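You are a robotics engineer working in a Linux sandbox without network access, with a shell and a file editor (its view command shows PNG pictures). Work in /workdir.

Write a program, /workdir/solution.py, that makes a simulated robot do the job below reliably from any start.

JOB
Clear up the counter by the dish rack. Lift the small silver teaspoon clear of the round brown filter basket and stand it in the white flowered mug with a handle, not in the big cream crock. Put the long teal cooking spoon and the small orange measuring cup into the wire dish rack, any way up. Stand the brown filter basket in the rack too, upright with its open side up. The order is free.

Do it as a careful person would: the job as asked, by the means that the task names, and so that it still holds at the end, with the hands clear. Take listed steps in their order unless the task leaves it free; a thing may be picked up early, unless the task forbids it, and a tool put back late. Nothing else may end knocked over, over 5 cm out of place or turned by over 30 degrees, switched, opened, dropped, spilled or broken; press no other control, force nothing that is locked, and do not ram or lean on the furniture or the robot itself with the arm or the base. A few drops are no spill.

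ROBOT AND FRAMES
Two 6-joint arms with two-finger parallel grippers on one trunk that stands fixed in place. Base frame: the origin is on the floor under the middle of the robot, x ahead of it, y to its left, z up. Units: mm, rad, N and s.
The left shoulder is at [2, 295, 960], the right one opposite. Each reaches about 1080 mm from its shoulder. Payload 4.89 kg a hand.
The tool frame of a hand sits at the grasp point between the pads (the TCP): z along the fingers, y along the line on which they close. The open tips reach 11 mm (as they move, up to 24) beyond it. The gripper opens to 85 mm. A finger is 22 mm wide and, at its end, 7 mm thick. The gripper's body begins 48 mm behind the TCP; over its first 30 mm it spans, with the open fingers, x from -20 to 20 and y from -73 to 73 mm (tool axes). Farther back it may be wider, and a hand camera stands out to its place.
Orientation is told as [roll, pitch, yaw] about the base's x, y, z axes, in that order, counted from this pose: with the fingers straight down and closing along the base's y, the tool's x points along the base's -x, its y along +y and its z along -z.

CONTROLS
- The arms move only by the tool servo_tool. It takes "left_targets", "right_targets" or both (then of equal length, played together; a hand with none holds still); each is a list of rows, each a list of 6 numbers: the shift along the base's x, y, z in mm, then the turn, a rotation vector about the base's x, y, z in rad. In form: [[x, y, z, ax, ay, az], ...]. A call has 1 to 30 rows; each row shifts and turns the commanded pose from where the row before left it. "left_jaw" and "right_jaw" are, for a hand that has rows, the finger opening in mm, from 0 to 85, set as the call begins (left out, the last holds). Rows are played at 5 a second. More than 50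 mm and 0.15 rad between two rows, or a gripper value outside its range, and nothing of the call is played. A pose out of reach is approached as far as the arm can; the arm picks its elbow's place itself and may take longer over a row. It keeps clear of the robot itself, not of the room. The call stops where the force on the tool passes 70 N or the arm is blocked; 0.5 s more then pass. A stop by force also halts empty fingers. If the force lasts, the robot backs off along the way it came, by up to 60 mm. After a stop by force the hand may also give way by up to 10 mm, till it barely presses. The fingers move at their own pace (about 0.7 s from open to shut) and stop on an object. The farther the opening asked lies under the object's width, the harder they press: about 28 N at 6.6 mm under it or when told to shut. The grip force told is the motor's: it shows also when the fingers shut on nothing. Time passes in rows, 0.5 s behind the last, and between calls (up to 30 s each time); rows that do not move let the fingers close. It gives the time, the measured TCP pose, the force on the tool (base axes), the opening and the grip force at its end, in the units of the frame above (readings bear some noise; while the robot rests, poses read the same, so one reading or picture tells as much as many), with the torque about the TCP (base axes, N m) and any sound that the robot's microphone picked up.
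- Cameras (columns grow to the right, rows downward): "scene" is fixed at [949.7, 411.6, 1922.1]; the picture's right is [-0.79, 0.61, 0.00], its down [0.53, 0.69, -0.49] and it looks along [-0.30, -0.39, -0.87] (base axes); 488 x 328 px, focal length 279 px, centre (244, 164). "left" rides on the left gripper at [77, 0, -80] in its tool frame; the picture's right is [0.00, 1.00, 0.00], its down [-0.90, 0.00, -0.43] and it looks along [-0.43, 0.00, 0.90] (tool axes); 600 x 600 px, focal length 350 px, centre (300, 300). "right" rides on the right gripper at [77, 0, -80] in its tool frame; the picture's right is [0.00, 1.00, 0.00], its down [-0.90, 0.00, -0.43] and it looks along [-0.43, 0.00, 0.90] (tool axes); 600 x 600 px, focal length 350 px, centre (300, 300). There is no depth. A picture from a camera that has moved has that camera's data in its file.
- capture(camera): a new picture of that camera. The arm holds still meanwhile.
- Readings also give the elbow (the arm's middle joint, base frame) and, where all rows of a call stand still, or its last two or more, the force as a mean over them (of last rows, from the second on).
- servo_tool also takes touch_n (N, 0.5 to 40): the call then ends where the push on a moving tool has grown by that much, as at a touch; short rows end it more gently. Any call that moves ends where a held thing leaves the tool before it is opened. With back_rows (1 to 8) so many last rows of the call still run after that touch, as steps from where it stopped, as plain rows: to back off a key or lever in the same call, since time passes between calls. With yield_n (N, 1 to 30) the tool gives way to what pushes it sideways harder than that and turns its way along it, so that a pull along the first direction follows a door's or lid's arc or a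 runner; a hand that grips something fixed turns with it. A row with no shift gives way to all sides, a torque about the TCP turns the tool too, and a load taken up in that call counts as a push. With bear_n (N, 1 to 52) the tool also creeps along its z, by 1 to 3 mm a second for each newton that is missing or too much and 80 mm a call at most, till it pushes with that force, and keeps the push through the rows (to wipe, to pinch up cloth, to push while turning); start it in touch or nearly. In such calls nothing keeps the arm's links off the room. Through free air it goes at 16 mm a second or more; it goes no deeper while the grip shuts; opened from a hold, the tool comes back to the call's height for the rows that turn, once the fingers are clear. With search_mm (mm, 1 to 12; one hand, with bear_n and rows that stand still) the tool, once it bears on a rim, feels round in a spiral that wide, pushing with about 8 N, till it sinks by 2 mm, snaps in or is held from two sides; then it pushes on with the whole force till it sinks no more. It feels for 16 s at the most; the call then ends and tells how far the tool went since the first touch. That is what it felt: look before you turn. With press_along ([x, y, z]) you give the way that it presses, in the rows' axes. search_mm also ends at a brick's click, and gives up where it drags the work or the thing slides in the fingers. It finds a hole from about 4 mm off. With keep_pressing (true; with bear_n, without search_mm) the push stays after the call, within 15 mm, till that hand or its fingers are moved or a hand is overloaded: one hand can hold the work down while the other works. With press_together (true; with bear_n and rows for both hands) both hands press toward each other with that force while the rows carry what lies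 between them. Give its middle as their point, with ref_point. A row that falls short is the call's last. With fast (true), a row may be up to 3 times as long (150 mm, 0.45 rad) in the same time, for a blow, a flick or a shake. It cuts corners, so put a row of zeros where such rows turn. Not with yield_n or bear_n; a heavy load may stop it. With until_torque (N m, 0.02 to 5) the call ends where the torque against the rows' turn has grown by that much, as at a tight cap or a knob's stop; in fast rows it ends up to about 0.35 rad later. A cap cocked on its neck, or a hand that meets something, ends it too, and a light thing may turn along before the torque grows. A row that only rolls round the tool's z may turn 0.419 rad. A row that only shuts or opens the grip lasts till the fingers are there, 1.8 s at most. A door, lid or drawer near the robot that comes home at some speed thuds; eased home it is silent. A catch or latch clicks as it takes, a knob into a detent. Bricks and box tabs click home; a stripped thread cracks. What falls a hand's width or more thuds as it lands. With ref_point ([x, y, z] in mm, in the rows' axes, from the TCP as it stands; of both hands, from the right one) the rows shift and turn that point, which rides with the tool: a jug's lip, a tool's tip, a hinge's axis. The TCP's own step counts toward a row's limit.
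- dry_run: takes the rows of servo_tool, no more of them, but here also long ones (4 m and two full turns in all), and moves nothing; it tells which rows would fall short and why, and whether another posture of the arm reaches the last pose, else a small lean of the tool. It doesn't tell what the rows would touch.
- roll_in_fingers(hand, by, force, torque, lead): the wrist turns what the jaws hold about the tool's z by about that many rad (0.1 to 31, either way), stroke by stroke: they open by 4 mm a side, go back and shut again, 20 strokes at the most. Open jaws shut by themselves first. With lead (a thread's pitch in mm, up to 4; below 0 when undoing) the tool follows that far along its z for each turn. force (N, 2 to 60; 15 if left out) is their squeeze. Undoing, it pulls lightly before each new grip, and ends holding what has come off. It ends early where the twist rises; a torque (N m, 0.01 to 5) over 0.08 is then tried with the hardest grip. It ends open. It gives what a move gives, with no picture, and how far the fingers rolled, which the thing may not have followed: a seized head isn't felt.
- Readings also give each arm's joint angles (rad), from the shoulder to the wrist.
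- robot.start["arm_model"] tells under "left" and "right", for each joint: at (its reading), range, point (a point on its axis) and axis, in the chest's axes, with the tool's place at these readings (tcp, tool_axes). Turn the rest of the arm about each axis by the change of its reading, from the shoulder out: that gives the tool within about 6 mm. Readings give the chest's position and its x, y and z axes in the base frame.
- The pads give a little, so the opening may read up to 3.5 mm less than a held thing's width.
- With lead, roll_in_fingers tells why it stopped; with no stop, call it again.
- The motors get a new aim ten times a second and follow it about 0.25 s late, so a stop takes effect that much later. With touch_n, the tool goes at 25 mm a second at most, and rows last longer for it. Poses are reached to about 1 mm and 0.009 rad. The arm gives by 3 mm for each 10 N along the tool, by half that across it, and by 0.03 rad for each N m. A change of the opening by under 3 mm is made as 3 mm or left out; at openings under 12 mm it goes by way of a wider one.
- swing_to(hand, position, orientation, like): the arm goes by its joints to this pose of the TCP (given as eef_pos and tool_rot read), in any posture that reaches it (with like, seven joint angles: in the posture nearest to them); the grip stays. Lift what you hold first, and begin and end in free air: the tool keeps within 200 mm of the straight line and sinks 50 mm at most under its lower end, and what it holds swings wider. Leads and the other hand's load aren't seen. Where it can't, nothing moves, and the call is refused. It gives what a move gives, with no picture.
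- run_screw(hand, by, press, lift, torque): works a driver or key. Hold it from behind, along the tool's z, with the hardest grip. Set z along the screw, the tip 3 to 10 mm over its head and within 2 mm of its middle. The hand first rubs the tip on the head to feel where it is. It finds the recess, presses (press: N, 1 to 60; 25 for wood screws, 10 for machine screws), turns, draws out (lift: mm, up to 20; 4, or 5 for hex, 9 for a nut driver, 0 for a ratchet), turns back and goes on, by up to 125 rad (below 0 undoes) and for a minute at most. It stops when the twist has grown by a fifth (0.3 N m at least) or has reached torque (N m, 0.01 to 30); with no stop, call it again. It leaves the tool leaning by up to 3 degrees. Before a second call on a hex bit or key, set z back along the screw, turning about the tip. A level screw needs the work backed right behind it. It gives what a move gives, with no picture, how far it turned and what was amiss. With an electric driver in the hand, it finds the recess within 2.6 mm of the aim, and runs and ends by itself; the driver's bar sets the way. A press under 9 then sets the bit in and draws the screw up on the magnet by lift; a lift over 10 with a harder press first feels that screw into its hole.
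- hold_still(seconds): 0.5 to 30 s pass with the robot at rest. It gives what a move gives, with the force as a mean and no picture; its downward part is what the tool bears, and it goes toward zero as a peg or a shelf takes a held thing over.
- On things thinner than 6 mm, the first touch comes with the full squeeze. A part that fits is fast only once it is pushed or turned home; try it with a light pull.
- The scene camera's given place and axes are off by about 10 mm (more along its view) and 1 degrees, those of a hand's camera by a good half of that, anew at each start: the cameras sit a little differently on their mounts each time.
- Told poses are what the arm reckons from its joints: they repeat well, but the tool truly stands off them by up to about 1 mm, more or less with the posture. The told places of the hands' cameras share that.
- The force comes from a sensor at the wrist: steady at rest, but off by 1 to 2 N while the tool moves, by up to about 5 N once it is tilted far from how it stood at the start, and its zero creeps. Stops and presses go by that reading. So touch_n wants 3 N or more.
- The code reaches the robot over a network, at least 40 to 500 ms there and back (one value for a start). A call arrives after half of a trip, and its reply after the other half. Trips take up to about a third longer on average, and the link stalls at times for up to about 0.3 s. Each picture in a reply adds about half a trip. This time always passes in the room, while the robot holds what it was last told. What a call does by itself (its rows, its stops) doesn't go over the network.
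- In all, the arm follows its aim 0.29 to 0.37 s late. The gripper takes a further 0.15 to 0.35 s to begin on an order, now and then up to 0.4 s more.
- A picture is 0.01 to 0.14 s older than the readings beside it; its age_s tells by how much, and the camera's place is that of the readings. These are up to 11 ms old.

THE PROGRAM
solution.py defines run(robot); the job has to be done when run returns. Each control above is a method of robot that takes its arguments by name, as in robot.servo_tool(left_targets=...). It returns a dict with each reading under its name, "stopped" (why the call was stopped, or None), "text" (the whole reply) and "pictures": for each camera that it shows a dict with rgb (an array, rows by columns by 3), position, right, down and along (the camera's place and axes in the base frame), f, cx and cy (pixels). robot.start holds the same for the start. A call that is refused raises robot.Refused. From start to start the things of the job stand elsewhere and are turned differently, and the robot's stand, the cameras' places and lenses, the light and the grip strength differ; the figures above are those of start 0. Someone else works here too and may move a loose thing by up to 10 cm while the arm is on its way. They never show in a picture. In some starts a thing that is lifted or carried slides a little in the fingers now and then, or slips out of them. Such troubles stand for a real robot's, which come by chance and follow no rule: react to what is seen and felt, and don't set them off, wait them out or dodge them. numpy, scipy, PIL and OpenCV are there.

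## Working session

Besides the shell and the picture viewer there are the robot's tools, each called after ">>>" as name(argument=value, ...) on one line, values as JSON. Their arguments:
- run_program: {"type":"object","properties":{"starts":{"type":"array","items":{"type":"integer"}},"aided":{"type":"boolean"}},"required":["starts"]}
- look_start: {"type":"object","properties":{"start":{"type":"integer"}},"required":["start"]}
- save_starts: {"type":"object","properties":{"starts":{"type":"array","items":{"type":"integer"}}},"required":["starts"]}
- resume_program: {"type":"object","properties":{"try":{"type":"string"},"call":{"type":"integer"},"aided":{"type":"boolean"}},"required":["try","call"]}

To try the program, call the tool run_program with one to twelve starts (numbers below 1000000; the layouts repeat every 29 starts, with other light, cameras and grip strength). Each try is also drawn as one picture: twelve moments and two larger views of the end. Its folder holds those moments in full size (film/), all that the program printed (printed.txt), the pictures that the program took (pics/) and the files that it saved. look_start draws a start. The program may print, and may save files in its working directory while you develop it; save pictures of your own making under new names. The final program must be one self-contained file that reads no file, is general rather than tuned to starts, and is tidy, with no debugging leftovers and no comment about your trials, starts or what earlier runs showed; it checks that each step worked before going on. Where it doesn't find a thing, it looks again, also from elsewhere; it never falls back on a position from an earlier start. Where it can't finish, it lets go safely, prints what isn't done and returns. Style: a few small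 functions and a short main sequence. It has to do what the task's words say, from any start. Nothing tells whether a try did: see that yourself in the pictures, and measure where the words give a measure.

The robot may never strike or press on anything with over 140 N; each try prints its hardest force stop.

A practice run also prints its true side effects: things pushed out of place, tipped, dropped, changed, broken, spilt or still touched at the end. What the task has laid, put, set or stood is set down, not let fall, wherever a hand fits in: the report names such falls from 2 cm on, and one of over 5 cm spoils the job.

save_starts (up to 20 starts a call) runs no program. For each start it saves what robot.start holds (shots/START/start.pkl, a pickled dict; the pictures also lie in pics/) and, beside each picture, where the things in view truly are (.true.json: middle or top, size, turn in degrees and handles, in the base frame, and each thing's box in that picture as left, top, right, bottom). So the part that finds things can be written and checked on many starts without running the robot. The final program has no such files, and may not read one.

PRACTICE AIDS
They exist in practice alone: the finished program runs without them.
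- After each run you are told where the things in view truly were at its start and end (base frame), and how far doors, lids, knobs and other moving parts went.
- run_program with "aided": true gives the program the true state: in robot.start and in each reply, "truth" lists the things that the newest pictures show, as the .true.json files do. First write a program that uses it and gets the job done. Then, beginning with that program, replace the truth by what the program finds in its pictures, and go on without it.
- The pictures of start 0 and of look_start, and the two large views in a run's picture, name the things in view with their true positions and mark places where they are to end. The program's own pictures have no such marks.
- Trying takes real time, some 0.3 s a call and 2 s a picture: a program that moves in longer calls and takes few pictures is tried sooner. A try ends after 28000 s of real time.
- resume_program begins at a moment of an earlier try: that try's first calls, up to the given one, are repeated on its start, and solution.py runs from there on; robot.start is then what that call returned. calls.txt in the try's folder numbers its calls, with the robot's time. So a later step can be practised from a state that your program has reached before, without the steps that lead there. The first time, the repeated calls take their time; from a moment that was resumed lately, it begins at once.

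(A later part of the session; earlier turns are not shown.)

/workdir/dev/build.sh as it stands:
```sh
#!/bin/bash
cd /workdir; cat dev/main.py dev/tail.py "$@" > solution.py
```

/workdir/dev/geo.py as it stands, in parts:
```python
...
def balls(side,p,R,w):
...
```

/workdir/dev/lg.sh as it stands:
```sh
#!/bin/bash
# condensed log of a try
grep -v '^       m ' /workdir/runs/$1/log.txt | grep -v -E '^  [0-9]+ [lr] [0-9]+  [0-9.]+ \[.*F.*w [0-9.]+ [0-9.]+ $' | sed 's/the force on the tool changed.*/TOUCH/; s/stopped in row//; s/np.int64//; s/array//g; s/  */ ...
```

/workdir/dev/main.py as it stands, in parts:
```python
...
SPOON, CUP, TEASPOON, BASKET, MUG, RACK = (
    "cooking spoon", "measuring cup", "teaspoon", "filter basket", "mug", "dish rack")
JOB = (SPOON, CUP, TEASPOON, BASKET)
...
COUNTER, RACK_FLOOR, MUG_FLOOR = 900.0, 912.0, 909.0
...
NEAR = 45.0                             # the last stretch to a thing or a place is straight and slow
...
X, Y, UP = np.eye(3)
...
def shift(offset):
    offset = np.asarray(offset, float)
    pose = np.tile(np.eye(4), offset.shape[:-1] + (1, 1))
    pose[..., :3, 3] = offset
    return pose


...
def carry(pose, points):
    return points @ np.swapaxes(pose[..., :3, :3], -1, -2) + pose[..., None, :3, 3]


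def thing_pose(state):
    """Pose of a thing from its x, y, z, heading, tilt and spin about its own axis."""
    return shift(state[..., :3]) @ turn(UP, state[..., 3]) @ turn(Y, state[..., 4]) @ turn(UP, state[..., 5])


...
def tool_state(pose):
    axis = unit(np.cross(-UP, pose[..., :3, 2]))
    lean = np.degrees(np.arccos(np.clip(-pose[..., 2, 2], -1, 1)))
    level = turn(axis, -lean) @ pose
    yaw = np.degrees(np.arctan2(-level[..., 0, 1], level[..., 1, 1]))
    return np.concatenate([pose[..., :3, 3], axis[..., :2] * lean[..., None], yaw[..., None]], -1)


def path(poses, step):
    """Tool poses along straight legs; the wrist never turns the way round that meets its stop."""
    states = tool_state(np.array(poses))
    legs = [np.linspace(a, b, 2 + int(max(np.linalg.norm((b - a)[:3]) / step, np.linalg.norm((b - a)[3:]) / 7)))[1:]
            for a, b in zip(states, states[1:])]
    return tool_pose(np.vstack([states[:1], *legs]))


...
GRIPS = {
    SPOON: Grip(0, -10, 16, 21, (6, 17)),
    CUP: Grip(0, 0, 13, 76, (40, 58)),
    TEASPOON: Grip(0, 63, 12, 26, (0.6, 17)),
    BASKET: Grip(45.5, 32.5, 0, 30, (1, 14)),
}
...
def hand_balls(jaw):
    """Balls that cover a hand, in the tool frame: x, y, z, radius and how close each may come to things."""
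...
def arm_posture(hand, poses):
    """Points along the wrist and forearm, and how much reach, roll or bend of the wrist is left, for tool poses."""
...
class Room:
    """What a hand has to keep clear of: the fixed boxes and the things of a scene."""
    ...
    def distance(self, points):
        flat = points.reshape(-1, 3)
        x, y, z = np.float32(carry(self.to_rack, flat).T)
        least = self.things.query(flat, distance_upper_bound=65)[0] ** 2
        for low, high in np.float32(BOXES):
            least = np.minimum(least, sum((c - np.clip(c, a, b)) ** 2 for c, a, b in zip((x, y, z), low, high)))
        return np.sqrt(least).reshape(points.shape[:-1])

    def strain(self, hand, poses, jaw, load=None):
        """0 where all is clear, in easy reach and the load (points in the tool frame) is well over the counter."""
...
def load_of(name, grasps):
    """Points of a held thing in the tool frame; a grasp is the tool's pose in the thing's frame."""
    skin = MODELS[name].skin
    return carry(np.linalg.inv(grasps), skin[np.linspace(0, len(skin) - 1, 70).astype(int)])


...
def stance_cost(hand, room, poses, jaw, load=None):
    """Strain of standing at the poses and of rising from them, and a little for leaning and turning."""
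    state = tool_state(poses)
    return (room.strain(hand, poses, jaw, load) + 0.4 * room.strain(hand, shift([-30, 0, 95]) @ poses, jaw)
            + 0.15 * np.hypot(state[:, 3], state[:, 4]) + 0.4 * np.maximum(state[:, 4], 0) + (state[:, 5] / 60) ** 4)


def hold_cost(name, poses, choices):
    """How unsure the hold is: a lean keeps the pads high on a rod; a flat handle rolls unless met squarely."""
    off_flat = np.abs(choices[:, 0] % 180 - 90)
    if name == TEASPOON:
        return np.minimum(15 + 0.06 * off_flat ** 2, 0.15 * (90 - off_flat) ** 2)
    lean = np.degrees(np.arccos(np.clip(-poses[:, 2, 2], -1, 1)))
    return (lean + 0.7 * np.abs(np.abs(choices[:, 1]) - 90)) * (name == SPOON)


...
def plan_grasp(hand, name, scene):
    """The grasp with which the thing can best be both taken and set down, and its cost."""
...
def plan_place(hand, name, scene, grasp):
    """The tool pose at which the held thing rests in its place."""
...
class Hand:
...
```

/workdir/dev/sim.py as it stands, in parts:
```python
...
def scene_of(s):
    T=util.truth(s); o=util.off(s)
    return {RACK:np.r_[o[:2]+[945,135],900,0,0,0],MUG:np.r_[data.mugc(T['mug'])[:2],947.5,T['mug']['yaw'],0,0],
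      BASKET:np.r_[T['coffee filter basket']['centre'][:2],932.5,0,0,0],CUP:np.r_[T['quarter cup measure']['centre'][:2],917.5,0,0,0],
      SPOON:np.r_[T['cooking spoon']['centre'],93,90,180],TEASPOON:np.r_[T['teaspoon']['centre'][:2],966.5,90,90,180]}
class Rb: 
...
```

```bash
cd /workdir && cat > dev/why.py <<'E'
import sys; sys.path.insert(0,'/workdir/dev')
from sim import *
def terms(room,hand,poses,jaw,load=None):
    balls, (arm, spare) = hand_balls(jaw), arm_posture(hand, poses)
    centres = carry(poses, balls[:, :3])
    above = centres[..., 2] - COUNTER + 18 * (balls[:, 3] < 5)
    g=((np.minimum(room.distance(centres), above) - balls[:, 3]) * balls[:, 4])
    out=[g.min(-1),g.argmin(-1),room.distance(arm).min(axis=-1) - 45, arm[..., 2].min(axis=-1) - COUNTER - 75, spare]
    if load is not None: out.append(0.8*room.distance(carry(poses, load)).min(axis=-1))
    return np.c_[tool_state(poses),np.array(out).T]
if __name__=='__main__':
    s=int(sys.argv[1]); n=[x for x in JOB if x[:2]==sys.argv[2]][0]
    sc=scene_of(s); rb=Rb(s); H=[Hand(rb,'left'),Hand(rb,'right')]
    h=H[n!=SPOON]; g,c=plan_grasp(h,n,sc); P=thing_pose(sc[n])@g; G=plan_place(h,n,sc,g); j=GRIPS[n].jaw; L=load_of(n,g); full,rest=Room(sc),Room(sc,n)
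    print(hand_balls(j)[[0,2,9,18,19,20,30,31,32,33,34]])
    for leg in (45,105,150):
      for back in (0,55):
        r=shift([0*UP,45*UP,leg*UP,150*UP-back*X])@G
        print(leg,back); print(terms(rest,h,path(r,25),j,L))
E
python3 -W ignore dev/why.py 9 co
```

```text
[[  -8.  -14.   20.    4.    3.]
 [  -8.  -14.   -2.    4.    3.]
 [  -8.   14.   20.    4.    3.]
 [  -9.  -28.  -23.   11.    2.]
 [  -9.  -42.  -50.   11.    2.]
 [  -9.  -56.  -73.   11.    2.]
 [   0.   22.  -75.   22.    1.]
 [   0.  -22.  -75.   22.    1.]
 [  84.    0. -100.   22.    1.]
 [ -40.    0. -102.   26.    1.]
 [   0.    0. -125.   42.    1.]]
45 0
[[ 952.  163.  927.   15.  -14.   -6.   27.   32.   66.  151.   15.   15.]
 [ 952.  163.  949.   15.  -14.   -6.   27.   32.   88.  153.    8.   19.]
 [ 952.  163.  972.   15.  -14.   -6.   34.   32.  106.  148.   -1.   24.]
 [ 952.  163.  972.   15.  -14.   -6.   34.   32.  106.  148.   -1.   24.]
 [ 952.  163.  993.   15.  -14.   -6.   46.   32.  121.  139.  -10.   24.]
 [ 952.  163. 1014.   15.  -14.   -6.   62.   32.  139.  151.  -20.   24.]
 [ 952.  163. 1035.   15.  -14.   -6.   80.   32.  155.  164.  -30.   24.]
 [ 952.  163. 1056.   15.  -14.   -6.   99.   32.  171.  176.  -41.   25.]
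 [ 952.  163. 1077.   15.  -14.   -6.  111.   33.  169.  188.  -53.   25.]]
45 55
[[ 952.  163.  927.   15.  -14.   -6.   27.   32.   66.  151.   15.   15.]
 [ 952.  163.  949.   15.  -14.   -6.   27.   32.   88.  153.    8.   19.]
 [ 952.  163.  972.   15.  -14.   -6.   34.   32.  106.  148.   -1.   24.]
 [ 952.  163.  972.   15.  -14.   -6.   34.   32.  106.  148.   -1.   24.]
 [ 941.  163.  993.   15.  -14.   -6.   39.   32.  130.  175.    5.   15.]
 [ 930.  163. 1014.   15.  -14.   -6.   52.   32.  153.  197.   10.    6.]
 [ 919.  163. 1035.   15.  -14.   -6.   69.   32.  175.  216.   14.    0.]
 [ 908.  163. 1056.   15.  -14.   -6.   89.   32.  196.  232.   17.   16.]
 [ 897.  163. 1077.   15.  -14.   -6.  110.   32.  201.  247.   19.   33.]]
105 0
[[ 952.  163.  927.   15.  -14.   -6.   27.   32.   66.  151.   15.   15.]
 [ 952.  163.  949.   15.  -14.   -6.   27.   32.   88.  153.    8.   19.]
 [ 952.  163.  972.   15.  -14.   -6.   34.   32.  106.  148.   -1.   24.]
 [ 952.  163.  992.   15.  -14.   -6.   46.   32.  120.  138.  -10.   24.]
 [ 952.  163. 1012.   15.  -14.   -6.   61.   32.  138.  150.  -19.   24.]
 [ 952.  163. 1032.   15.  -14.   -6.   78.   32.  153.  162.  -28.   24.]
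 [ 952.  163. 1054.   15.  -14.   -6.   98.   32.  171.  175.  -40.   25.]
 [ 952.  163. 1077.   15.  -14.   -6.  111.   33.  169.  188.  -53.   25.]]
105 55
[[ 952.  163.  927.   15.  -14.   -6.   27.   32.   66.  151.   15.   15.]
 [ 952.  163.  949.   15.  -14.   -6.   27.   32.   88.  153.    8.   19.]
 [ 952.  163.  972.   15.  -14.   -6.   34.   32.  106.  148.   -1.   24.]
 [ 952.  163.  992.   15.  -14.   -6.   46.   32.  120.  138.  -10.   24.]
 [ 952.  163. 1012.   15.  -14.   -6.   61.   32.  138.  150.  -19.   24.]
 [ 952.  163. 1032.   15.  -14.   -6.   78.   32.  153.  162.  -28.   24.]
 [ 933.  163. 1047.   15.  -14.   -6.   84.   32.  171.  173.  -12.   13.]
 [ 915.  163. 1062.   15.  -14.   -6.   96.   32.  191.  216.    4.   21.]
 [ 897.  163. 1077.   15.  -14.   -6.  110.   32.  201.  247.   19.   33.]]
150 0
[[ 952.  163.  927.   15.  -14.   -6.   27.   32.   66.  151.   15.   15.]
 [ 952.  163.  949.   15.  -14.   -6.   27.   32.   88.  153.    8.   19.]
 [ 952.  163.  972.   15.  -14.   -6.   34.   32.  106.  148.   -1.   24.]
 [ 952.  163.  993.   15.  -14.   -6.   46.   32.  121.  139.  -10.   24.]
 [ 952.  163. 1014.   15.  -14.   -6.   62.   32.  139.  151.  -20.   24.]
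 [ 952.  163. 1035.   15.  -14.   -6.   80.   32.  155.  164.  -30.   24.]
 [ 952.  163. 1056.   15.  -14.   -6.   99.   32.  171.  176.  -41.   25.]
 [ 952.  163. 1077.   15.  -14.   -6.  111.   33.  169.  188.  -53.   25.]
 [ 952.  163. 1077.   15.  -14.   -6.  111.   33.  169.  188.  -53.   25.]]
150 55
[[ 952.  163.  927.   15.  -14.   -6.   27.   32.   66.  151.   15.   15.]
 [ 952.  163.  949.   15.  -14.   -6.   27.   32.   88.  153.    8.   19.]
 [ 952.  163.  972.   15.  -14.   -6.   34.   32.  106.  148.   -1.   24.]
 [ 952.  163.  993.   15.  -14.   -6.   46.   32.  121.  139.  -10.   24.]
 [ 952.  163. 1014.   15.  -14.   -6.   62.   32.  139.  151.  -20.   24.]
 [ 952.  163. 1035.   15.  -14.   -6.   80.   32.  155.  164.  -30.   24.]
 [ 952.  163. 1056.   15.  -14.   -6.   99.   32.  171.  176.  -41.   25.]
 [ 952.  163. 1077.   15.  -14.   -6.  111.   33.  169.  188.  -53.   25.]
 [ 933.  163. 1077.   15.  -14.   -6.  114.   32.  179.  191.  -29.   34.]
 [ 915.  163. 1077.   15.  -14.   -6.  111.   32.  189.  193.   -5.   33.]
 [ 897.  163. 1077.   15.  -14.   -6.  110.   32.  201.  247.   19.   33.]]
```

```bash
cd /workdir && python3 - <<'E'
import re
s=open('dev/main.py').read()
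old=s[s.index("    state = tool_state(poses)\n    return (room.strain(hand, poses, jaw, load) + 0.4"):s.index("def hold_cost")]
new='''    state = tool_state(poses)
    rising = sum(room.strain(hand, shift(step) @ poses, jaw) for step in ([0, 0, NEAR + 10], [-15, 0, 110]))
    return (room.strain(hand, poses, jaw, load) + 0.3 * rising
            + 0.15 * np.hypot(state[:, 3], state[:, 4]) + 0.4 * np.maximum(state[:, 4], 0) + (state[:, 5] / 60) ** 4)


'''
s=s.replace(old,new)
open('dev/main.py','w').write(s)
E
(python3 -W ignore dev/sim.py 0 9 2 > /tmp/a.txt &  python3 -W ignore dev/sim.py 16 11 4 1 > /tmp/b.txt; wait); cat /tmp/a.txt /tmp/b.txt
```

```text
0 [0. 0.] survey [0. 0. 0. 0. 0. 0.]
   cooking  98 [691.  88. 926.  -5. -17. -88.] [904. 211. 927.  16.  -6.  -4.] [0. 0.] [0. 9. 1. 1.] [-13.   4.  43.] [  0.   0. -20.] 5.8
   measurin 35 [ 653. -191.  928.   14.  -30.   26.] [908. 122. 940.  16. -29.  29.] [0. 0.] [ 0. 26.  0. 26.] [ 0.  0. 75.] [  0.   0. -55.] 7.3
   teaspoon 31 [858. -77. 978.  -7.  -9.  89.] [ 827. -381. 1036.  -17.  -64.  -12.] [0. 0.] [ 0. 12.  0.  0.] [-7.  5. 44.] [-20. -20.   0.] 11.1
   filter b 50 [ 835. -102.  965.    9.  -14.   33.] [806. 117. 977.   6. -16.  23.] [0. 0.] [ 0.  0. 48.  0.] [ 0.  0. 45.] [-20. -55. -55.] 12.5
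9 [ 50. -50.] survey [0. 0. 0. 0. 0. 0.]
   cooking  112 [691.  91. 926. -15. -17. -89.] [901. 216. 927.  15. -17. -10.] [0. 1.] [ 0.  9. 37. 37.] [-13.  11.  41.] [  0.   0. -20.] 6.7
   measurin 36 [ 662. -225.  928.   19.  -32.   31.] [908. 121. 940.  21. -31.  33.] [0. 0.] [ 0. 15.  0. 15.] [  0.   0. 105.] [  0.   0. -55.] 8.4
   teaspoon 43 [857. -78. 978.  -2. -13.  90.] [ 863. -379. 1035.  -10.  -70.   -4.] [0. 0.] [ 0. 12. 13.  0.] [-10.   2.  44.] [-20. -20. -20.] 12.7
   filter b 51 [ 835. -102.  965.   11.  -16.   33.] [806. 117. 977.   7. -18.  22.] [0. 0.] [ 0.  0. 48.  0.] [ 0.  0. 45.] [-20. -20. -55.] 13.1
2 [ 0. 50.] survey [0. 0. 0. 0. 0. 0.]
   cooking  93 [691.  87. 926.   0. -17. -87.] [905. 213. 927.  17.  -2.  -5.] [0. 0.] [ 0.  9. 41. 41.] [-13.  -0.  43.] [  0.   0. -20.] 5.6
   measurin 40 [ 714. -173.  928.   21.  -33.   32.] [900. 121. 940.  21. -33.  33.] [0. 0.] [ 0.  0. 11.  0.] [ 0.  0. 45.] [  0.   0. -55.] 6.8
   teaspoon 41 [857. -77. 978.  -3. -12.  90.] [ 780. -340. 1035.   -1.  -70.    3.] [0. 0.] [ 0. 12.  0.  0.] [-9.  2. 44.] [-20. -20.   0.] 12.9
   filter b 55 [ 832. -104.  965.   17.  -22.   38.] [816. 119. 977.   6. -27.  12.] [0. 0.] [ 0.  0. 16.  0.] [ 0.  0. 75.] [  0.   0. -55.] 10.8
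16 [-50. -50.] survey [0. 0. 0. 0. 0. 0.]
   cooking  93 [691.  87. 926.   1. -17. -87.] [906. 207. 927.  17.  -0.  -0.] [0. 0.] [ 0.  9. 39. 39.] [-13.  -1.  43.] [  0.   0. -20.] 6.2
   measurin 30 [ 647. -173.  930.    5.  -18.   15.] [911. 124. 942.   6. -17.  20.] [0. 0.] [ 0. 37.  0. 37.] [ 0.  0. 75.] [  0.   0. -55.] 7.9
   teaspoon 27 [859. -75. 978. -16.  -7.  89.] [ 698. -364. 1038.   -9.  -57.   -7.] [0. 2.] [ 0. 12.  2. 27.] [-5. 12. 43.] [-20. -20.   0.] 12.7
   filter b 49 [ 830. -106.  965.    7.   -8.   42.] [810. 117. 977.   4. -10.  19.] [0. 0.] [0. 0. 0. 0.] [-6. -6. 44.] [-20. -55.   0.] 9.9
11 [50.  0.] survey [0. 0. 0. 0. 0. 0.]
   cooking  108 [691.  90. 926. -11. -17. -89.] [901. 216. 927.  15. -14.  -9.] [0. 1.] [ 0.  9. 40. 40.] [-13.   8.  42.] [  0.   0. -20.] 5.6
   measurin 42 [ 789. -257.  927.  -14.  -41.  -18.] [899. 120. 939.  25. -35.  36.] [0. 0.] [0. 0. 4. 4.] [ 0.  0. 45.] [  0.   0. -20.] 7.3
   teaspoon 59 [857. -78. 978.  -1. -15.  90.] [ 754. -412. 1034.  -19.  -70.  -11.] [0. 0.] [ 0. 12.  0.  3.] [-12.   1.  43.] [-55. -20.   0.] 11.9
   filter b 57 [ 829. -107.  965.   22.  -24.   44.] [822. 121. 977.   3. -32.   6.] [0. 0.] [0. 0. 7. 0.] [ 0.  0. 75.] [  0.   0. -55.] 12.6
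4 [  0. -50.] survey [0. 0. 0. 0. 0. 0.]
   cooking  100 [691.  89. 926.  -7. -17. -88.] [903. 212. 927.  16.  -9.  -5.] [0. 0.] [ 0.  9. 38. 38.] [-13.   5.  43.] [  0.   0. -20.] 5.8
   measurin 33 [ 651. -213.  929.   12.  -24.   26.] [909. 123. 941.  13. -24.  29.] [0. 0.] [ 0. 30.  0. 30.] [ 0.  0. 75.] [  0.   0. -55.] 7.0
   teaspoon 26 [859. -76. 978.  -8.  -7.  90.] [ 781. -390. 1036.   -6.  -64.   -3.] [0. 0.] [ 0. 12.  0.  0.] [-5.  6. 44.] [-20. -20.   0.] 12.8
   filter b 49 [ 830. -106.  965.    7.   -8.   41.] [808. 116. 977.   4. -10.  21.] [0. 0.] [ 0.  0. 28.  0.] [ 0.  0. 45.] [-20. -55. -55.] 11.6
1 [-50.   0.] survey [0. 0. 0. 0. 0. 0.]
   cooking  93 [691.  87. 926.   1. -17. -87.] [905. 207. 927.  17.  -0.  -0.] [0. 0.] [0. 9. 0. 0.] [-13.  -1.  43.] [  0.   0. -20.] 4.5
   measurin 32 [ 719. -140.  929.    9.  -22.   22.] [910. 123. 941.  10. -21.  26.] [0. 0.] [0. 0. 0. 0.] [ 0.  0. 75.] [  0.   0. -55.] 5.8
   teaspoon 25 [859. -75. 978. -16.  -7.  89.] [ 781. -390. 1037.    1.  -57.    3.] [0. 0.] [ 0. 12.  0.  0.] [-5. 12. 43.] [-20. -20.   0.] 10.4
   filter b 49 [ 829. -107.  965.    8.   -8.   43.] [809. 116. 977.   4. -11.  20.] [0. 0.] [0. 0. 0. 0.] [ 0.  0. 45.] [-20. -55. -20.] 8.4
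```

```bash
cd /workdir && dev/build.sh
```

```text
(no output)
```

>>> run_program(starts=[0,2,9,10,11,16], aided=true)

```text
start 0: the program ran to its end; ended at 524 s after 202 calls; force stops 0; side effects: none; picture: runs/013_start0/film.png
truly, at the start (base frame, mm): teaspoon middle [860.0, -141.0, 969.0], turned 180.0 degrees; mug middle [795.0, -367.0, 948.0], turned 134.0 degrees; cooking spoon middle [695.0, 97.0, 911.0], turned -177.0 degrees; dish rack top [905.0, 135.0, 911.0], turned 180.0 degrees; coffee filter basket middle [860.0, -140.0, 933.0], turned 180.0 degrees; quarter cup measure middle [659.0, -188.0, 918.0], turned 90.0 degrees
truly, at the end (base frame, mm): mug middle [795.0, -367.0, 948.0], turned 135.0 degrees; cooking spoon middle [888.0, 220.0, 919.0], turned -98.0 degrees; dish rack top [904.0, 135.0, 911.0], turned -180.0 degrees; coffee filter basket middle [831.0, 73.0, 945.0], turned 162.0 degrees; quarter cup measure middle [915.0, 121.0, 930.0], turned 108.0 degrees
truly, parts that move: glass cupboard left door turns from 0 (shut) to 95 (open) degrees: 0 at the start, 0 to 0 on the way, 0 at the end; towel drawer slides from 0 (shut) to 402 (open) mm: -0 at the start, -0 to -0 on the way, -0 at the end
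cooking spoon: it slipped out of the fingers
measuring cup: it is no longer where it was
done

start 2: the program ran to its end; ended at 746 s after 241 calls; force stops 0; side effects: none; picture: runs/013_start2/film.png
truly, at the start (base frame, mm): teaspoon middle [860.0, -91.0, 969.0], turned 180.0 degrees; mug middle [745.0, -289.0, 948.0], turned 157.0 degrees; cooking spoon middle [695.0, 147.0, 911.0], turned -177.0 degrees; dish rack top [905.0, 185.0, 911.0], turned 180.0 degrees; coffee filter basket middle [860.0, -90.0, 933.0], turned 180.0 degrees; quarter cup measure middle [721.0, -119.0, 918.0], turned 39.0 degrees
truly, at the end (base frame, mm): teaspoon middle [781.0, -296.0, 967.0], turned 99.0 degrees; mug middle [745.0, -289.0, 948.0], turned 157.0 degrees; cooking spoon middle [900.0, 270.0, 919.0], turned -97.0 degrees; dish rack top [905.0, 185.0, 911.0], turned 180.0 degrees; coffee filter basket middle [827.0, 129.0, 945.0], turned 104.0 degrees; quarter cup measure middle [909.0, 170.0, 930.0], turned 27.0 degrees; peppercorns jar middle [665.0, -570.0, 943.0], turned -150.0 degrees
truly, parts that move: glass cupboard left door turns from 0 (shut) to 95 (open) degrees: 0 at the start, 0 to 0 on the way, -0 at the end
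teaspoon: there is no free way
teaspoon: there is no free way
teaspoon: it is no longer where it was
teaspoon: something is in the way
not done: teaspoon

start 9: the program ran to its end; ended at 777 s after 244 calls; force stops 0; side effects: none; picture: runs/013_start9/film.png
truly, at the start (base frame, mm): teaspoon middle [910.0, -191.0, 969.0], turned 180.0 degrees; mug middle [890.0, -414.0, 948.0], turned 107.0 degrees; cooking spoon middle [745.0, 47.0, 911.0], turned -177.0 degrees; dish rack top [955.0, 85.0, 911.0], turned 180.0 degrees; coffee filter basket middle [910.0, -190.0, 933.0], turned 180.0 degrees; quarter cup measure middle [719.0, -271.0, 918.0], turned 127.0 degrees
truly, at the end (base frame, mm): teaspoon middle [919.0, -431.0, 960.0], turned 93.0 degrees; mug middle [909.0, -412.0, 948.0], turned 99.0 degrees; cooking spoon middle [946.0, 168.0, 919.0], turned -91.0 degrees; coffee filter basket middle [877.0, 28.0, 945.0], turned -178.0 degrees; quarter cup measure middle [964.0, 69.0, 930.0], turned 160.0 degrees
truly, parts that move: glass cupboard left door turns from 0 (shut) to 95 (open) degrees: 0 at the start, 0 to 0 on the way, 0 at the end; towel drawer slides from 0 (shut) to 402 (open) mm: -0 at the start, -0 to -0 on the way, -0 at the end
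teaspoon: the mug is no longer where it was
teaspoon: there is no free way
teaspoon: there is no free way
teaspoon: the fingers did not get hold of it
not done: teaspoon

start 10: the program ran to its end; ended at 588 s after 210 calls; force stops 0; side effects: filter basket tipped; picture: runs/013_start10/film.png
truly, at the start (base frame, mm): teaspoon middle [860.0, -142.0, 969.0], turned 180.0 degrees; mug middle [766.0, -444.0, 948.0], turned 22.0 degrees; cooking spoon middle [695.0, 97.0, 911.0], turned -177.0 degrees; dish rack top [905.0, 135.0, 911.0], turned 180.0 degrees; coffee filter basket middle [860.0, -140.0, 933.0], turned 180.0 degrees; quarter cup measure middle [664.0, -284.0, 918.0], turned 153.0 degrees
truly, at the end (base frame, mm): teaspoon middle [766.0, -453.0, 965.0], turned 70.0 degrees; mug middle [766.0, -444.0, 948.0], turned 22.0 degrees; cooking spoon middle [896.0, 218.0, 919.0], turned -95.0 degrees; dish rack top [905.0, 135.0, 911.0], turned 180.0 degrees; coffee filter basket middle [815.0, 88.0, 957.0], turned 125.0 degrees; quarter cup measure middle [914.0, 124.0, 930.0], turned 131.0 degrees
truly, parts that move: glass cupboard left door turns from 0 (shut) to 95 (open) degrees: 0 at the start, 0 to 0 on the way, 0 at the end; glass cupboard right door turns from 0 (shut) to 95 (open) degrees: 0 at the start, 0 to 0 on the way, 0 at the end
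filter basket: it slipped out of the fingers
filter basket: no hand can get at it
filter basket: no hand can get at it
filter basket: no hand can get at it
filter basket: no hand can get at it
not done: filter basket

start 11: the program ran to its end; ended at 670 s after 254 calls; force stops 0; side effects: none; picture: runs/013_start11/film.png
truly, at the start (base frame, mm): teaspoon middle [910.0, -141.0, 969.0], turned 180.0 degrees; mug middle [768.0, -423.0, 948.0], turned -156.0 degrees; cooking spoon middle [745.0, 97.0, 911.0], turned -177.0 degrees; dish rack top [955.0, 135.0, 911.0], turned 180.0 degrees; coffee filter basket middle [910.0, -140.0, 933.0], turned 180.0 degrees; quarter cup measure middle [847.0, -260.0, 918.0], turned 110.0 degrees
truly, at the end (base frame, mm): mug middle [768.0, -423.0, 948.0], turned -156.0 degrees; cooking spoon middle [949.0, 212.0, 919.0], turned -92.0 degrees; dish rack top [955.0, 135.0, 911.0], turned -180.0 degrees; coffee filter basket middle [899.0, 80.0, 945.0], turned 149.0 degrees; quarter cup measure middle [957.0, 126.0, 930.0], turned 129.0 degrees
truly, parts that move: glass cupboard left door turns from 0 (shut) to 95 (open) degrees: 0 at the start, 0 to 0 on the way, 0 at the end; glass cupboard right door turns from 0 (shut) to 95 (open) degrees: 0 at the start, 0 to 0 on the way, 0 at the end
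cooking spoon: it slipped out of the fingers
cooking spoon: it slipped out of the fingers
cooking spoon: it slipped out of the fingers
cooking spoon: it slipped out of the fingers
done

start 16: the program ran to its end; ended at 804 s after 297 calls; force stops 0; side effects: filter basket tipped; filter basket was dropped, not set down; picture: runs/013_start16/film.png
truly, at the start (base frame, mm): teaspoon middle [810.0, -191.0, 969.0], turned 180.0 degrees; mug middle [645.0, -423.0, 948.0], turned -26.0 degrees; cooking spoon middle [645.0, 47.0, 911.0], turned -177.0 degrees; dish rack top [855.0, 85.0, 911.0], turned 180.0 degrees; coffee filter basket middle [810.0, -190.0, 933.0], turned 180.0 degrees; quarter cup measure middle [601.0, -222.0, 918.0], turned 85.0 degrees
truly, at the end (base frame, mm): teaspoon middle [635.0, -424.0, 961.0], turned 56.0 degrees; mug middle [647.0, -423.0, 948.0], turned -25.0 degrees; cooking spoon middle [841.0, 163.0, 919.0], turned -93.0 degrees; dish rack top [855.0, 85.0, 911.0], turned 180.0 degrees; coffee filter basket middle [404.0, -9.0, 51.0], turned -113.0 degrees; quarter cup measure middle [864.0, 70.0, 930.0], turned 101.0 degrees; glass cupboard left door middle [838.0, -376.0, 1459.0], turned to 0.0 degrees (shut 0.0, open 95.0)
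truly, parts that move: glass cupboard left door turns from 0 (shut) to 95 (open) degrees: 0 at the start, 0 to 0 on the way, 0 at the end; towel drawer slides from 0 (shut) to 402 (open) mm: -0 at the start, -0 to -0 on the way, -0 at the end
teaspoon: something is in the way
teaspoon: the fingers did not get hold of it
teaspoon: it is no longer where it was
teaspoon: it is no longer where it was
filter basket: no hand can get at it
filter basket: no hand can get at it
filter basket: no hand can get at it
filter basket: no hand can get at it
filter basket: no hand can get at it
not done: teaspoon, filter basket
```

```bash
cd /workdir && dev/lg.sh 013_start0
```

```text
fit_mount (([-4.4, 5.1, 2.2, -0.7, -0.2, -1.2]), (1294)) t 2.7
find_rack [943. 131. 900. -0.4 0. 0. ] t 4.3
fit_mount (([-3.2, -2.6, 1. , 0.3, 0.7, -0.3]), (2589)) t 2.6
survey #1 6 views
 dish rack [945.6 130.3 900. -0.1 0. 0. ] 0.54
 mug [ 809.9 -383.8 947.5 -45.4 0. 180. ] 0.63 true [795.0, -367.0, 948.0] yaw 134.0 tilt 0
 filter basket [ 859.6 -143.7 932.1 -28.9 -0.9 180. ] 0.50 true [860.0, -140.0, 933.0] yaw 180.0 tilt 0
 measuring cup [ 660.7 -191.1 917.4 223.9 1.5 180. ] 0.72 true [659.0, -188.0, 918.0] yaw 90.0 tilt 1
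 cooking spoon [693.4 95.5 912.1 93.1 90. 190.8] 0.67 true [695.0, 97.0, 911.0] yaw -177.0 tilt 0
 teaspoon [ 860.8 -145.2 968.2 89.9 90.9 172.6] 0.41 true [860.0, -141.0, 969.0] yaw 180.0 tilt 0 t 13.3
plan_grasp ('left', 'cooking spoon', 97, ([689.5, 86.5, 927.5, -3.4, -15.9, -87.5])) t 3.2
 41 l 1 {'left_jaw': 21} 80.6 [ 480.5 309.7 1229.6 -0.1 -10.1 0.2] F [-0.3, 0.6, 0.3] w 21.3 0.0 
 43 l 14 {'touch_n': 7} 89.5 [676.6 89.5 970.7 -3.6 -15.9 -87.8] F [-0.1, 0.0, 0.3] w 21.3 0.1 
saved close 2
look_closely (([-0.6, 0.1, -2.9]), ' true [695.0, 97.0, 911.0] yaw -177.0 tilt 0') t 0.3
 45 l 24 {'touch_n': 4} 95.1 [686.9 86.9 932.1 -3.6 -15.9 -87.8] F [-0.5, -0.2, 0.9] w 21.3 0.0 22 (left hand): TOUCH
 47 l 1 {'left_jaw': 0} 97.4 [686.9 86.5 931.3 -3.5 -16.1 -87.7] F [-0.3, -0.1, 3.2] w 11.9 28.0 
pick_up [ 5.2 -3.1 -0. ] t 0.4
plan_place [903.6 205.2 931.5 25.9 -7.9 -8.5] t 0.7
 49 l 15 104.1 [ 846.9 183.3 1069.1 20.6 -9.4 -23.5] F [-0.2, 0.3, -0.2] w 0.0 21.2 12 (left hand): the held thing left the tool; the comma
set_down TROUBLE it slipped out of the fingers
survey #3 6 views
 dish rack [945.7 129.9 900. -0.2 0. 0. ] 0.52
 mug [ 809.4 -383.6 947.5 -45.5 0. 180. ] 0.63 true [795.0, -367.0, 948.0] yaw 134.0 tilt 0
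 filter basket [ 860.3 -143.6 931.8 194.3 1.5 180. ] 0.50 true [860.0, -140.0, 933.0] yaw 180.0 tilt 0
 measuring cup [ 660.5 -191.1 918. -133. 1.3 180. ] 0.72 true [659.0, -188.0, 918.0] yaw 90.0 tilt 1
 cooking spoon [838.6 189.5 920.1 138. 89.2 192.5] 0.55 true [840.0, 193.0, 919.0] yaw -132.0 tilt 10
 teaspoon [ 859.9 -145.8 968.4 90.1 90.3 176.5] 0.44 true [860.0, -141.0, 969.0] yaw 180.0 tilt 0 t 13.8
plan_grasp ('left', 'cooking spoon', 75, ([845.9, 182.6, 935.9, 0.6, -0.4, -42. ])) t 3.8
 65 l 1 {'left_jaw': 21} 147.1 [ 480.1 309.5 1229.2 0. -9.9 0.2] F [0.1, 0.5, 0.1] w 20.6 0.0 
 67 l 12 {'touch_n': 7} 155.0 [845.2 182.6 980.9 0.8 -0.6 -42. ] F [0.2, 0.0, 0.3] w 20.6 0.0 
saved close 4
look_closely (([-0.3, -0.3, 0.4]), ' true [840.0, 193.0, 919.0] yaw -132.0 tilt 10') t 0.3
 69 l 22 {'touch_n': 4} 160.7 [845.6 182.3 936.8 0.4 -0.2 -42. ] F [-0.1, 0.2, 0.4] w 20.6 0.0 
 71 l 1 {'left_jaw': 0} 162.9 [845.8 182.4 936.4 0.5 -0.4 -42.3] F [0.7, 0.2, 1.9] w 11.9 27.8 
pick_up [-0.9 0.4 -0.1] t 0.4
plan_place [896.2 211.6 926.7 12.9 -2.5 -7.9] t 0.7
 74 l 13 {'touch_n': 7} 173.8 [897. 211.5 971.8 13.1 -2.5 -7.8] F [0.4, 0.8, -0.8] w 11.9 27.6 
 75 l 29 {'touch_n': 4} 178.4 [897.4 212. 937.9 13.1 -2.5 -7.8] F [0.0, 0.8, 0.9] w 11.9 27.8 20 (left hand): TOUCH
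 76 l 1 {'left_jaw': 21} 179.8 [897.4 211.8 938.8 13.1 -2.5 -7.8] F [0.9, 1.3, 2.4] w 20.3 0.0 
set_down t 0.1
survey #5 6 views
 dish rack [944.9 130.1 900. -0.1 0. 0. ] 0.50
 mug [ 809.4 -383.3 947.5 -45.3 0. 180. ] 0.63 true [795.0, -367.0, 948.0] yaw 134.0 tilt 0
 filter basket [ 860. -143.8 932.4 -44.1 -0.7 180. ] 0.49 true [860.0, -140.0, 933.0] yaw 180.0 tilt 0
 measuring cup [ 661.2 -190.6 917.5 -136.7 3.2 180. ] 0.72 true [659.0, -188.0, 918.0] yaw 90.0 tilt 1
 cooking spoon [887.2 217.4 919.1 172.5 89.4 192.9] 0.62 true [888.0, 220.0, 919.0] yaw -98.0 tilt 10
 teaspoon [ 860.2 -145.5 968.3 90.4 90.5 173. ] 0.45 true [860.0, -141.0, 969.0] yaw 180.0 tilt 0 t 12.9
plan_grasp ('right', 'measuring cup', 35, ([ 654.1, -188.7, 928.3, -8.8, -32.9, -20. ])) t 3.7
 93 r 1 {'right_jaw': 76} 224.5 [ 480. -310.2 1229.6 0.1 -9.9 -0.1] F [-0.6, -0.4, 0.8] w 76.3 0.1 
 95 r 13 {'touch_n': 7} 231.9 [ 654.3 -188.5 973.5 -8.9 -33.2 -20. ] F [-0.8, -0.5, 1.8] w 75.9 0.1 
saved close 6
look_closely TROUBLE it is no longer where it was
pick_up TROUBLE it is no longer where it was
survey #7 6 views
 dish rack [944.7 130.3 900. -0.1 0. 0. ] 0.50
 cooking spoon [887.5 217.4 918.5 172.4 89.6 192.9] 0.61 true [888.0, 220.0, 919.0] yaw -98.0 tilt 10
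 mug [ 809.8 -383.4 947.5 -45. 0. 180. ] 0.63 true [795.0, -367.0, 948.0] yaw 134.0 tilt 0
 filter basket [ 859.4 -143.5 932.2 -28.3 -0.7 180. ] 0.50 true [860.0, -140.0, 933.0] yaw 180.0 tilt 0
 measuring cup [ 695.6 -257.7 917.3 -5. -3.3 180. ] 0.73 true [694.0, -254.0, 918.0] yaw 106.0 tilt 0
 teaspoon [ 860.1 -145.6 968.2 90.3 90.7 173.1] 0.43 true [860.0, -141.0, 969.0] yaw 180.0 tilt 0 t 12.6
plan_grasp ('right', 'measuring cup', 35, ([ 688.7, -260.7, 927.9, 14.2, -32.5, 26.6])) t 4.1
 113 r 1 {'right_jaw': 76} 274.9 [ 480. -310.5 1229.4 0.4 -9.9 0.4] F [-0.3, 0.1, 1.2] w 76.3 0.1 
 115 r 13 {'touch_n': 7} 282.2 [ 688.6 -260.7 973.3 13.9 -32.3 26.3] F [-0.3, -0.7, 3.3] w 75.9 0.0 
saved close 8
look_closely (([-0.9, 0.4, 1.1]), ' true [694.0, -254.0, 918.0] yaw 106.0 tilt 0') t 0.3
 117 r 22 {'touch_n': 4} 287.8 [ 688.6 -260.7 929.4 14.3 -32.5 26.6] F [-0.4, -0.5, 3.5] w 75.9 0.0 
 119 r 1 {'right_jaw': 0} 291.4 [ 688.6 -260.6 928.6 14.4 -32.6 26.6] F [-0.2, -0.7, 5.9] w 52.5 27.5 
pick_up [-0.8 0.2 -1.5] t 0.4
plan_place [910. 116.1 939. 17.1 -28. 31.1] t 1.2
 122 r 15 {'touch_n': 7} 304.7 [910.1 116.2 983.6 17.4 -28.2 31.5] F [-0.9, -1.5, 3.0] w 52.1 27.3 
 123 r 29 {'touch_n': 4} 310.2 [910.4 116.7 941.4 17. -27.7 30.9] F [-0.7, -0.2, 4.8] w 52.1 26.6 24 (right hand): TOUCH
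 124 r 1 {'right_jaw': 76} 311.6 [910.4 116.7 941.4 17. -27.7 30.9] F [-1.0, -0.5, 3.8] w 75.9 0.0 
set_down t 0.1
survey #9 6 views
 dish rack [944.8 130.3 900. -0. 0. 0. ] 0.48
 cooking spoon [887.3 217.3 919.1 172.4 89.4 192.8] 0.61 true [888.0, 220.0, 919.0] yaw -98.0 tilt 10
 mug [ 809.8 -383.6 947.5 -45.1 0. 180. ] 0.63 true [795.0, -367.0, 948.0] yaw 134.0 tilt 0
 filter basket [ 859.8 -143.5 932.4 -42.1 -0.6 180. ] 0.50 true [860.0, -140.0, 933.0] yaw 180.0 tilt 0
 measuring cup [ 914. 117.7 929.5 -106.3 -0.5 180. ] 0.57 true [915.0, 121.0, 930.0] yaw 108.0 tilt 0
 teaspoon [ 860. -145.6 968.6 90.5 90.4 172.6] 0.44 true [860.0, -141.0, 969.0] yaw 180.0 tilt 0 t 12.8
plan_grasp ('right', 'teaspoon', 20, ([857.5, -81.2, 979.9, -6.6, -9.5, 90. ])) t 6.2
 141 r 1 {'right_jaw': 26} 361.7 [ 479.8 -310.6 1230.1 0.3 -10.1 -0.1] F [-0.7, -0.6, 1.3] w 25.9 0.0 
 143 r 8 {'touch_n': 7} 368.5 [ 849.8 -75.4 1024.7 -6.6 -9.6 89.9] F [-0.7, -0.4, 0.9] w 25.9 0.2 
saved close 10
look_closely (([ 1.8, 1.3, -2. ]), ' true [860.0, -141.0, 969.0] yaw 180.0 tilt 0') t 0.2
 145 r 24 {'touch_n': 4} 374.4 [859.4 -80.4 979. -6.6 -9.6 89.9] F [-0.7, 0.0, 0.7] w 25.9 0.1 
 147 r 1 {'right_jaw': 0} 376.7 [859.2 -80.4 977.9 -6.6 -9.6 89.9] F [-0.9, 0.3, 0.8] w 14.3 28.0 
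pick_up [-0.9 -0.2 -0.5] t 0.3
plan_place [ 828.4 -382.6 1034.9 -1.1 -66.2 -0.2] t 2.7
saved overmug 11
check_over_mug (([ 806.6, -383.7, 947.5, -45.4, 0. , 180. ]), ([142.2, -9.1, 43.1, 16.1, 10.1, 2.1]), ([128.9, -0.3, 25.2, -4.3, -0.3, 10.6]), ' true [819.0, -382.0, 1115
plan_place [ 838.9 -387.2 1050.3 7. -57.4 1.4] t 2.6
 155 r 13 {'touch_n': 7} 403.6 [ 838.8 -387.6 1094.9 7.2 -57.3 1.7] F [-0.2, -0.7, 3.0] w 14.3 28.1 
 156 r 29 {'touch_n': 4} 410.2 [ 839. -387.3 1037.2 6.6 -57.3 1.1] F [-0.8, -0.6, 3.8] w 14.3 27.6 
 157 r 1 {'right_jaw': 26} 411.5 [ 839. -387.2 1037.2 6.6 -57.3 1.1] F [-1.0, -0.7, 4.1] w 25.5 0.0 
set_down t 0.1
survey #12 6 views
 dish rack [944.9 130.3 900. 0. 0. 0. ] 0.49
 cooking spoon [887. 217.1 919.4 172.4 89.6 192.9] 0.62 true [888.0, 220.0, 919.0] yaw -98.0 tilt 10
 measuring cup [ 913.6 117.6 930.3 -106. -0.5 180. ] 0.58 true [915.0, 121.0, 930.0] yaw 108.0 tilt 0
 mug [ 809.4 -383.2 947.5 -45.4 0. 180. ] 0.63 true [795.0, -367.0, 948.0] yaw 135.0 tilt 0
 filter basket [ 859.9 -144.2 932.4 24.1 -1.6 180. ] 0.59 true [860.0, -140.0, 933.0] yaw -180.0 tilt 0
 teaspoon [ 789.5 -370.3 964. 179.6 25. 160. ] 0.40 true [828.0, -383.0, 968.0] yaw 83.0 tilt 69 t 13.9
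plan_grasp ('right', 'filter basket', 51, ([ 825.4, -114. , 964.4, 12.8, -12.4, 47.9])) t 5.5
 175 r 1 {'right_jaw': 30} 462.1 [ 479.9 -309.4 1229. 0.3 -10.1 -0.1] F [0.0, -0.5, 1.0] w 29.7 0.0 
 177 r 9 {'touch_n': 7} 469.2 [ 825.6 -113.8 1009.2 12.6 -12.3 47.9] F [-0.2, -0.6, 2.3] w 29.7 0.1 
saved close 13
look_closely (([0.1, 1. , 0.2]), ' true [860.0, -140.0, 933.0] yaw -180.0 tilt 0') t 0.2
 179 r 22 {'touch_n': 4} 474.7 [ 825.9 -113.9 965.1 13. -12.6 47.9] F [-1.0, -0.5, 2.4] w 29.7 0.1 
 181 r 1 {'right_jaw': 0} 477.2 [ 826.2 -114.3 965.9 12.7 -13.1 48. ] F [-0.3, -0.2, 5.4] w 5.9 27.3 
pick_up [-0.2 1.5 0.3] t 0.3
plan_place [807.6 109.4 977.3 6.2 -15.6 23.8] t 1.8
 184 r 15 {'touch_n': 7} 489.9 [ 807.9 109.5 1022.9 6.3 -15.7 23.6] F [-0.5, -0.6, 0.2] w 5.2 26.5 
 185 r 29 {'touch_n': 4} 495.1 [807.8 109.1 983. 6.1 -15.6 23.6] F [-0.1, -0.6, 0.8] w 5.2 26.5 23 (right hand): TOUCH
 186 r 1 {'right_jaw': 30} 496.6 [807.8 109.1 983.1 6.1 -15.6 23.6] F [-0.1, -0.3, 1.9] w 30.1 0.0 
set_down t 0.1
survey #14 6 views
 dish rack [944.6 129.6 900. -0.3 0. 0. ] 0.46
 cooking spoon [897.7 216.6 915.8 173. 86. 202.7] 0.52 true [888.0, 220.0, 919.0] yaw -98.0 tilt 10
 measuring cup [912.7 118. 931.3 55.1 -1.4 180. ] 0.47 true [915.0, 121.0, 930.0] yaw 108.0 tilt 0
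 teaspoon [ 789.1 -369.7 964.5 -181.1 24.8 160. ] 0.39 true [828.0, -383.0, 968.0] yaw 83.0 tilt 69
 mug [ 809.2 -383.2 947.5 -45.3 0. 180. ] 0.62 true [795.0, -367.0, 948.0] yaw 135.0 tilt 0
 filter basket [ 829.6 69.7 944. -219.9 1.6 180. ] 0.46 true [831.0, 73.0, 945.0] yaw 162.0 tilt 0 t 13.2
```

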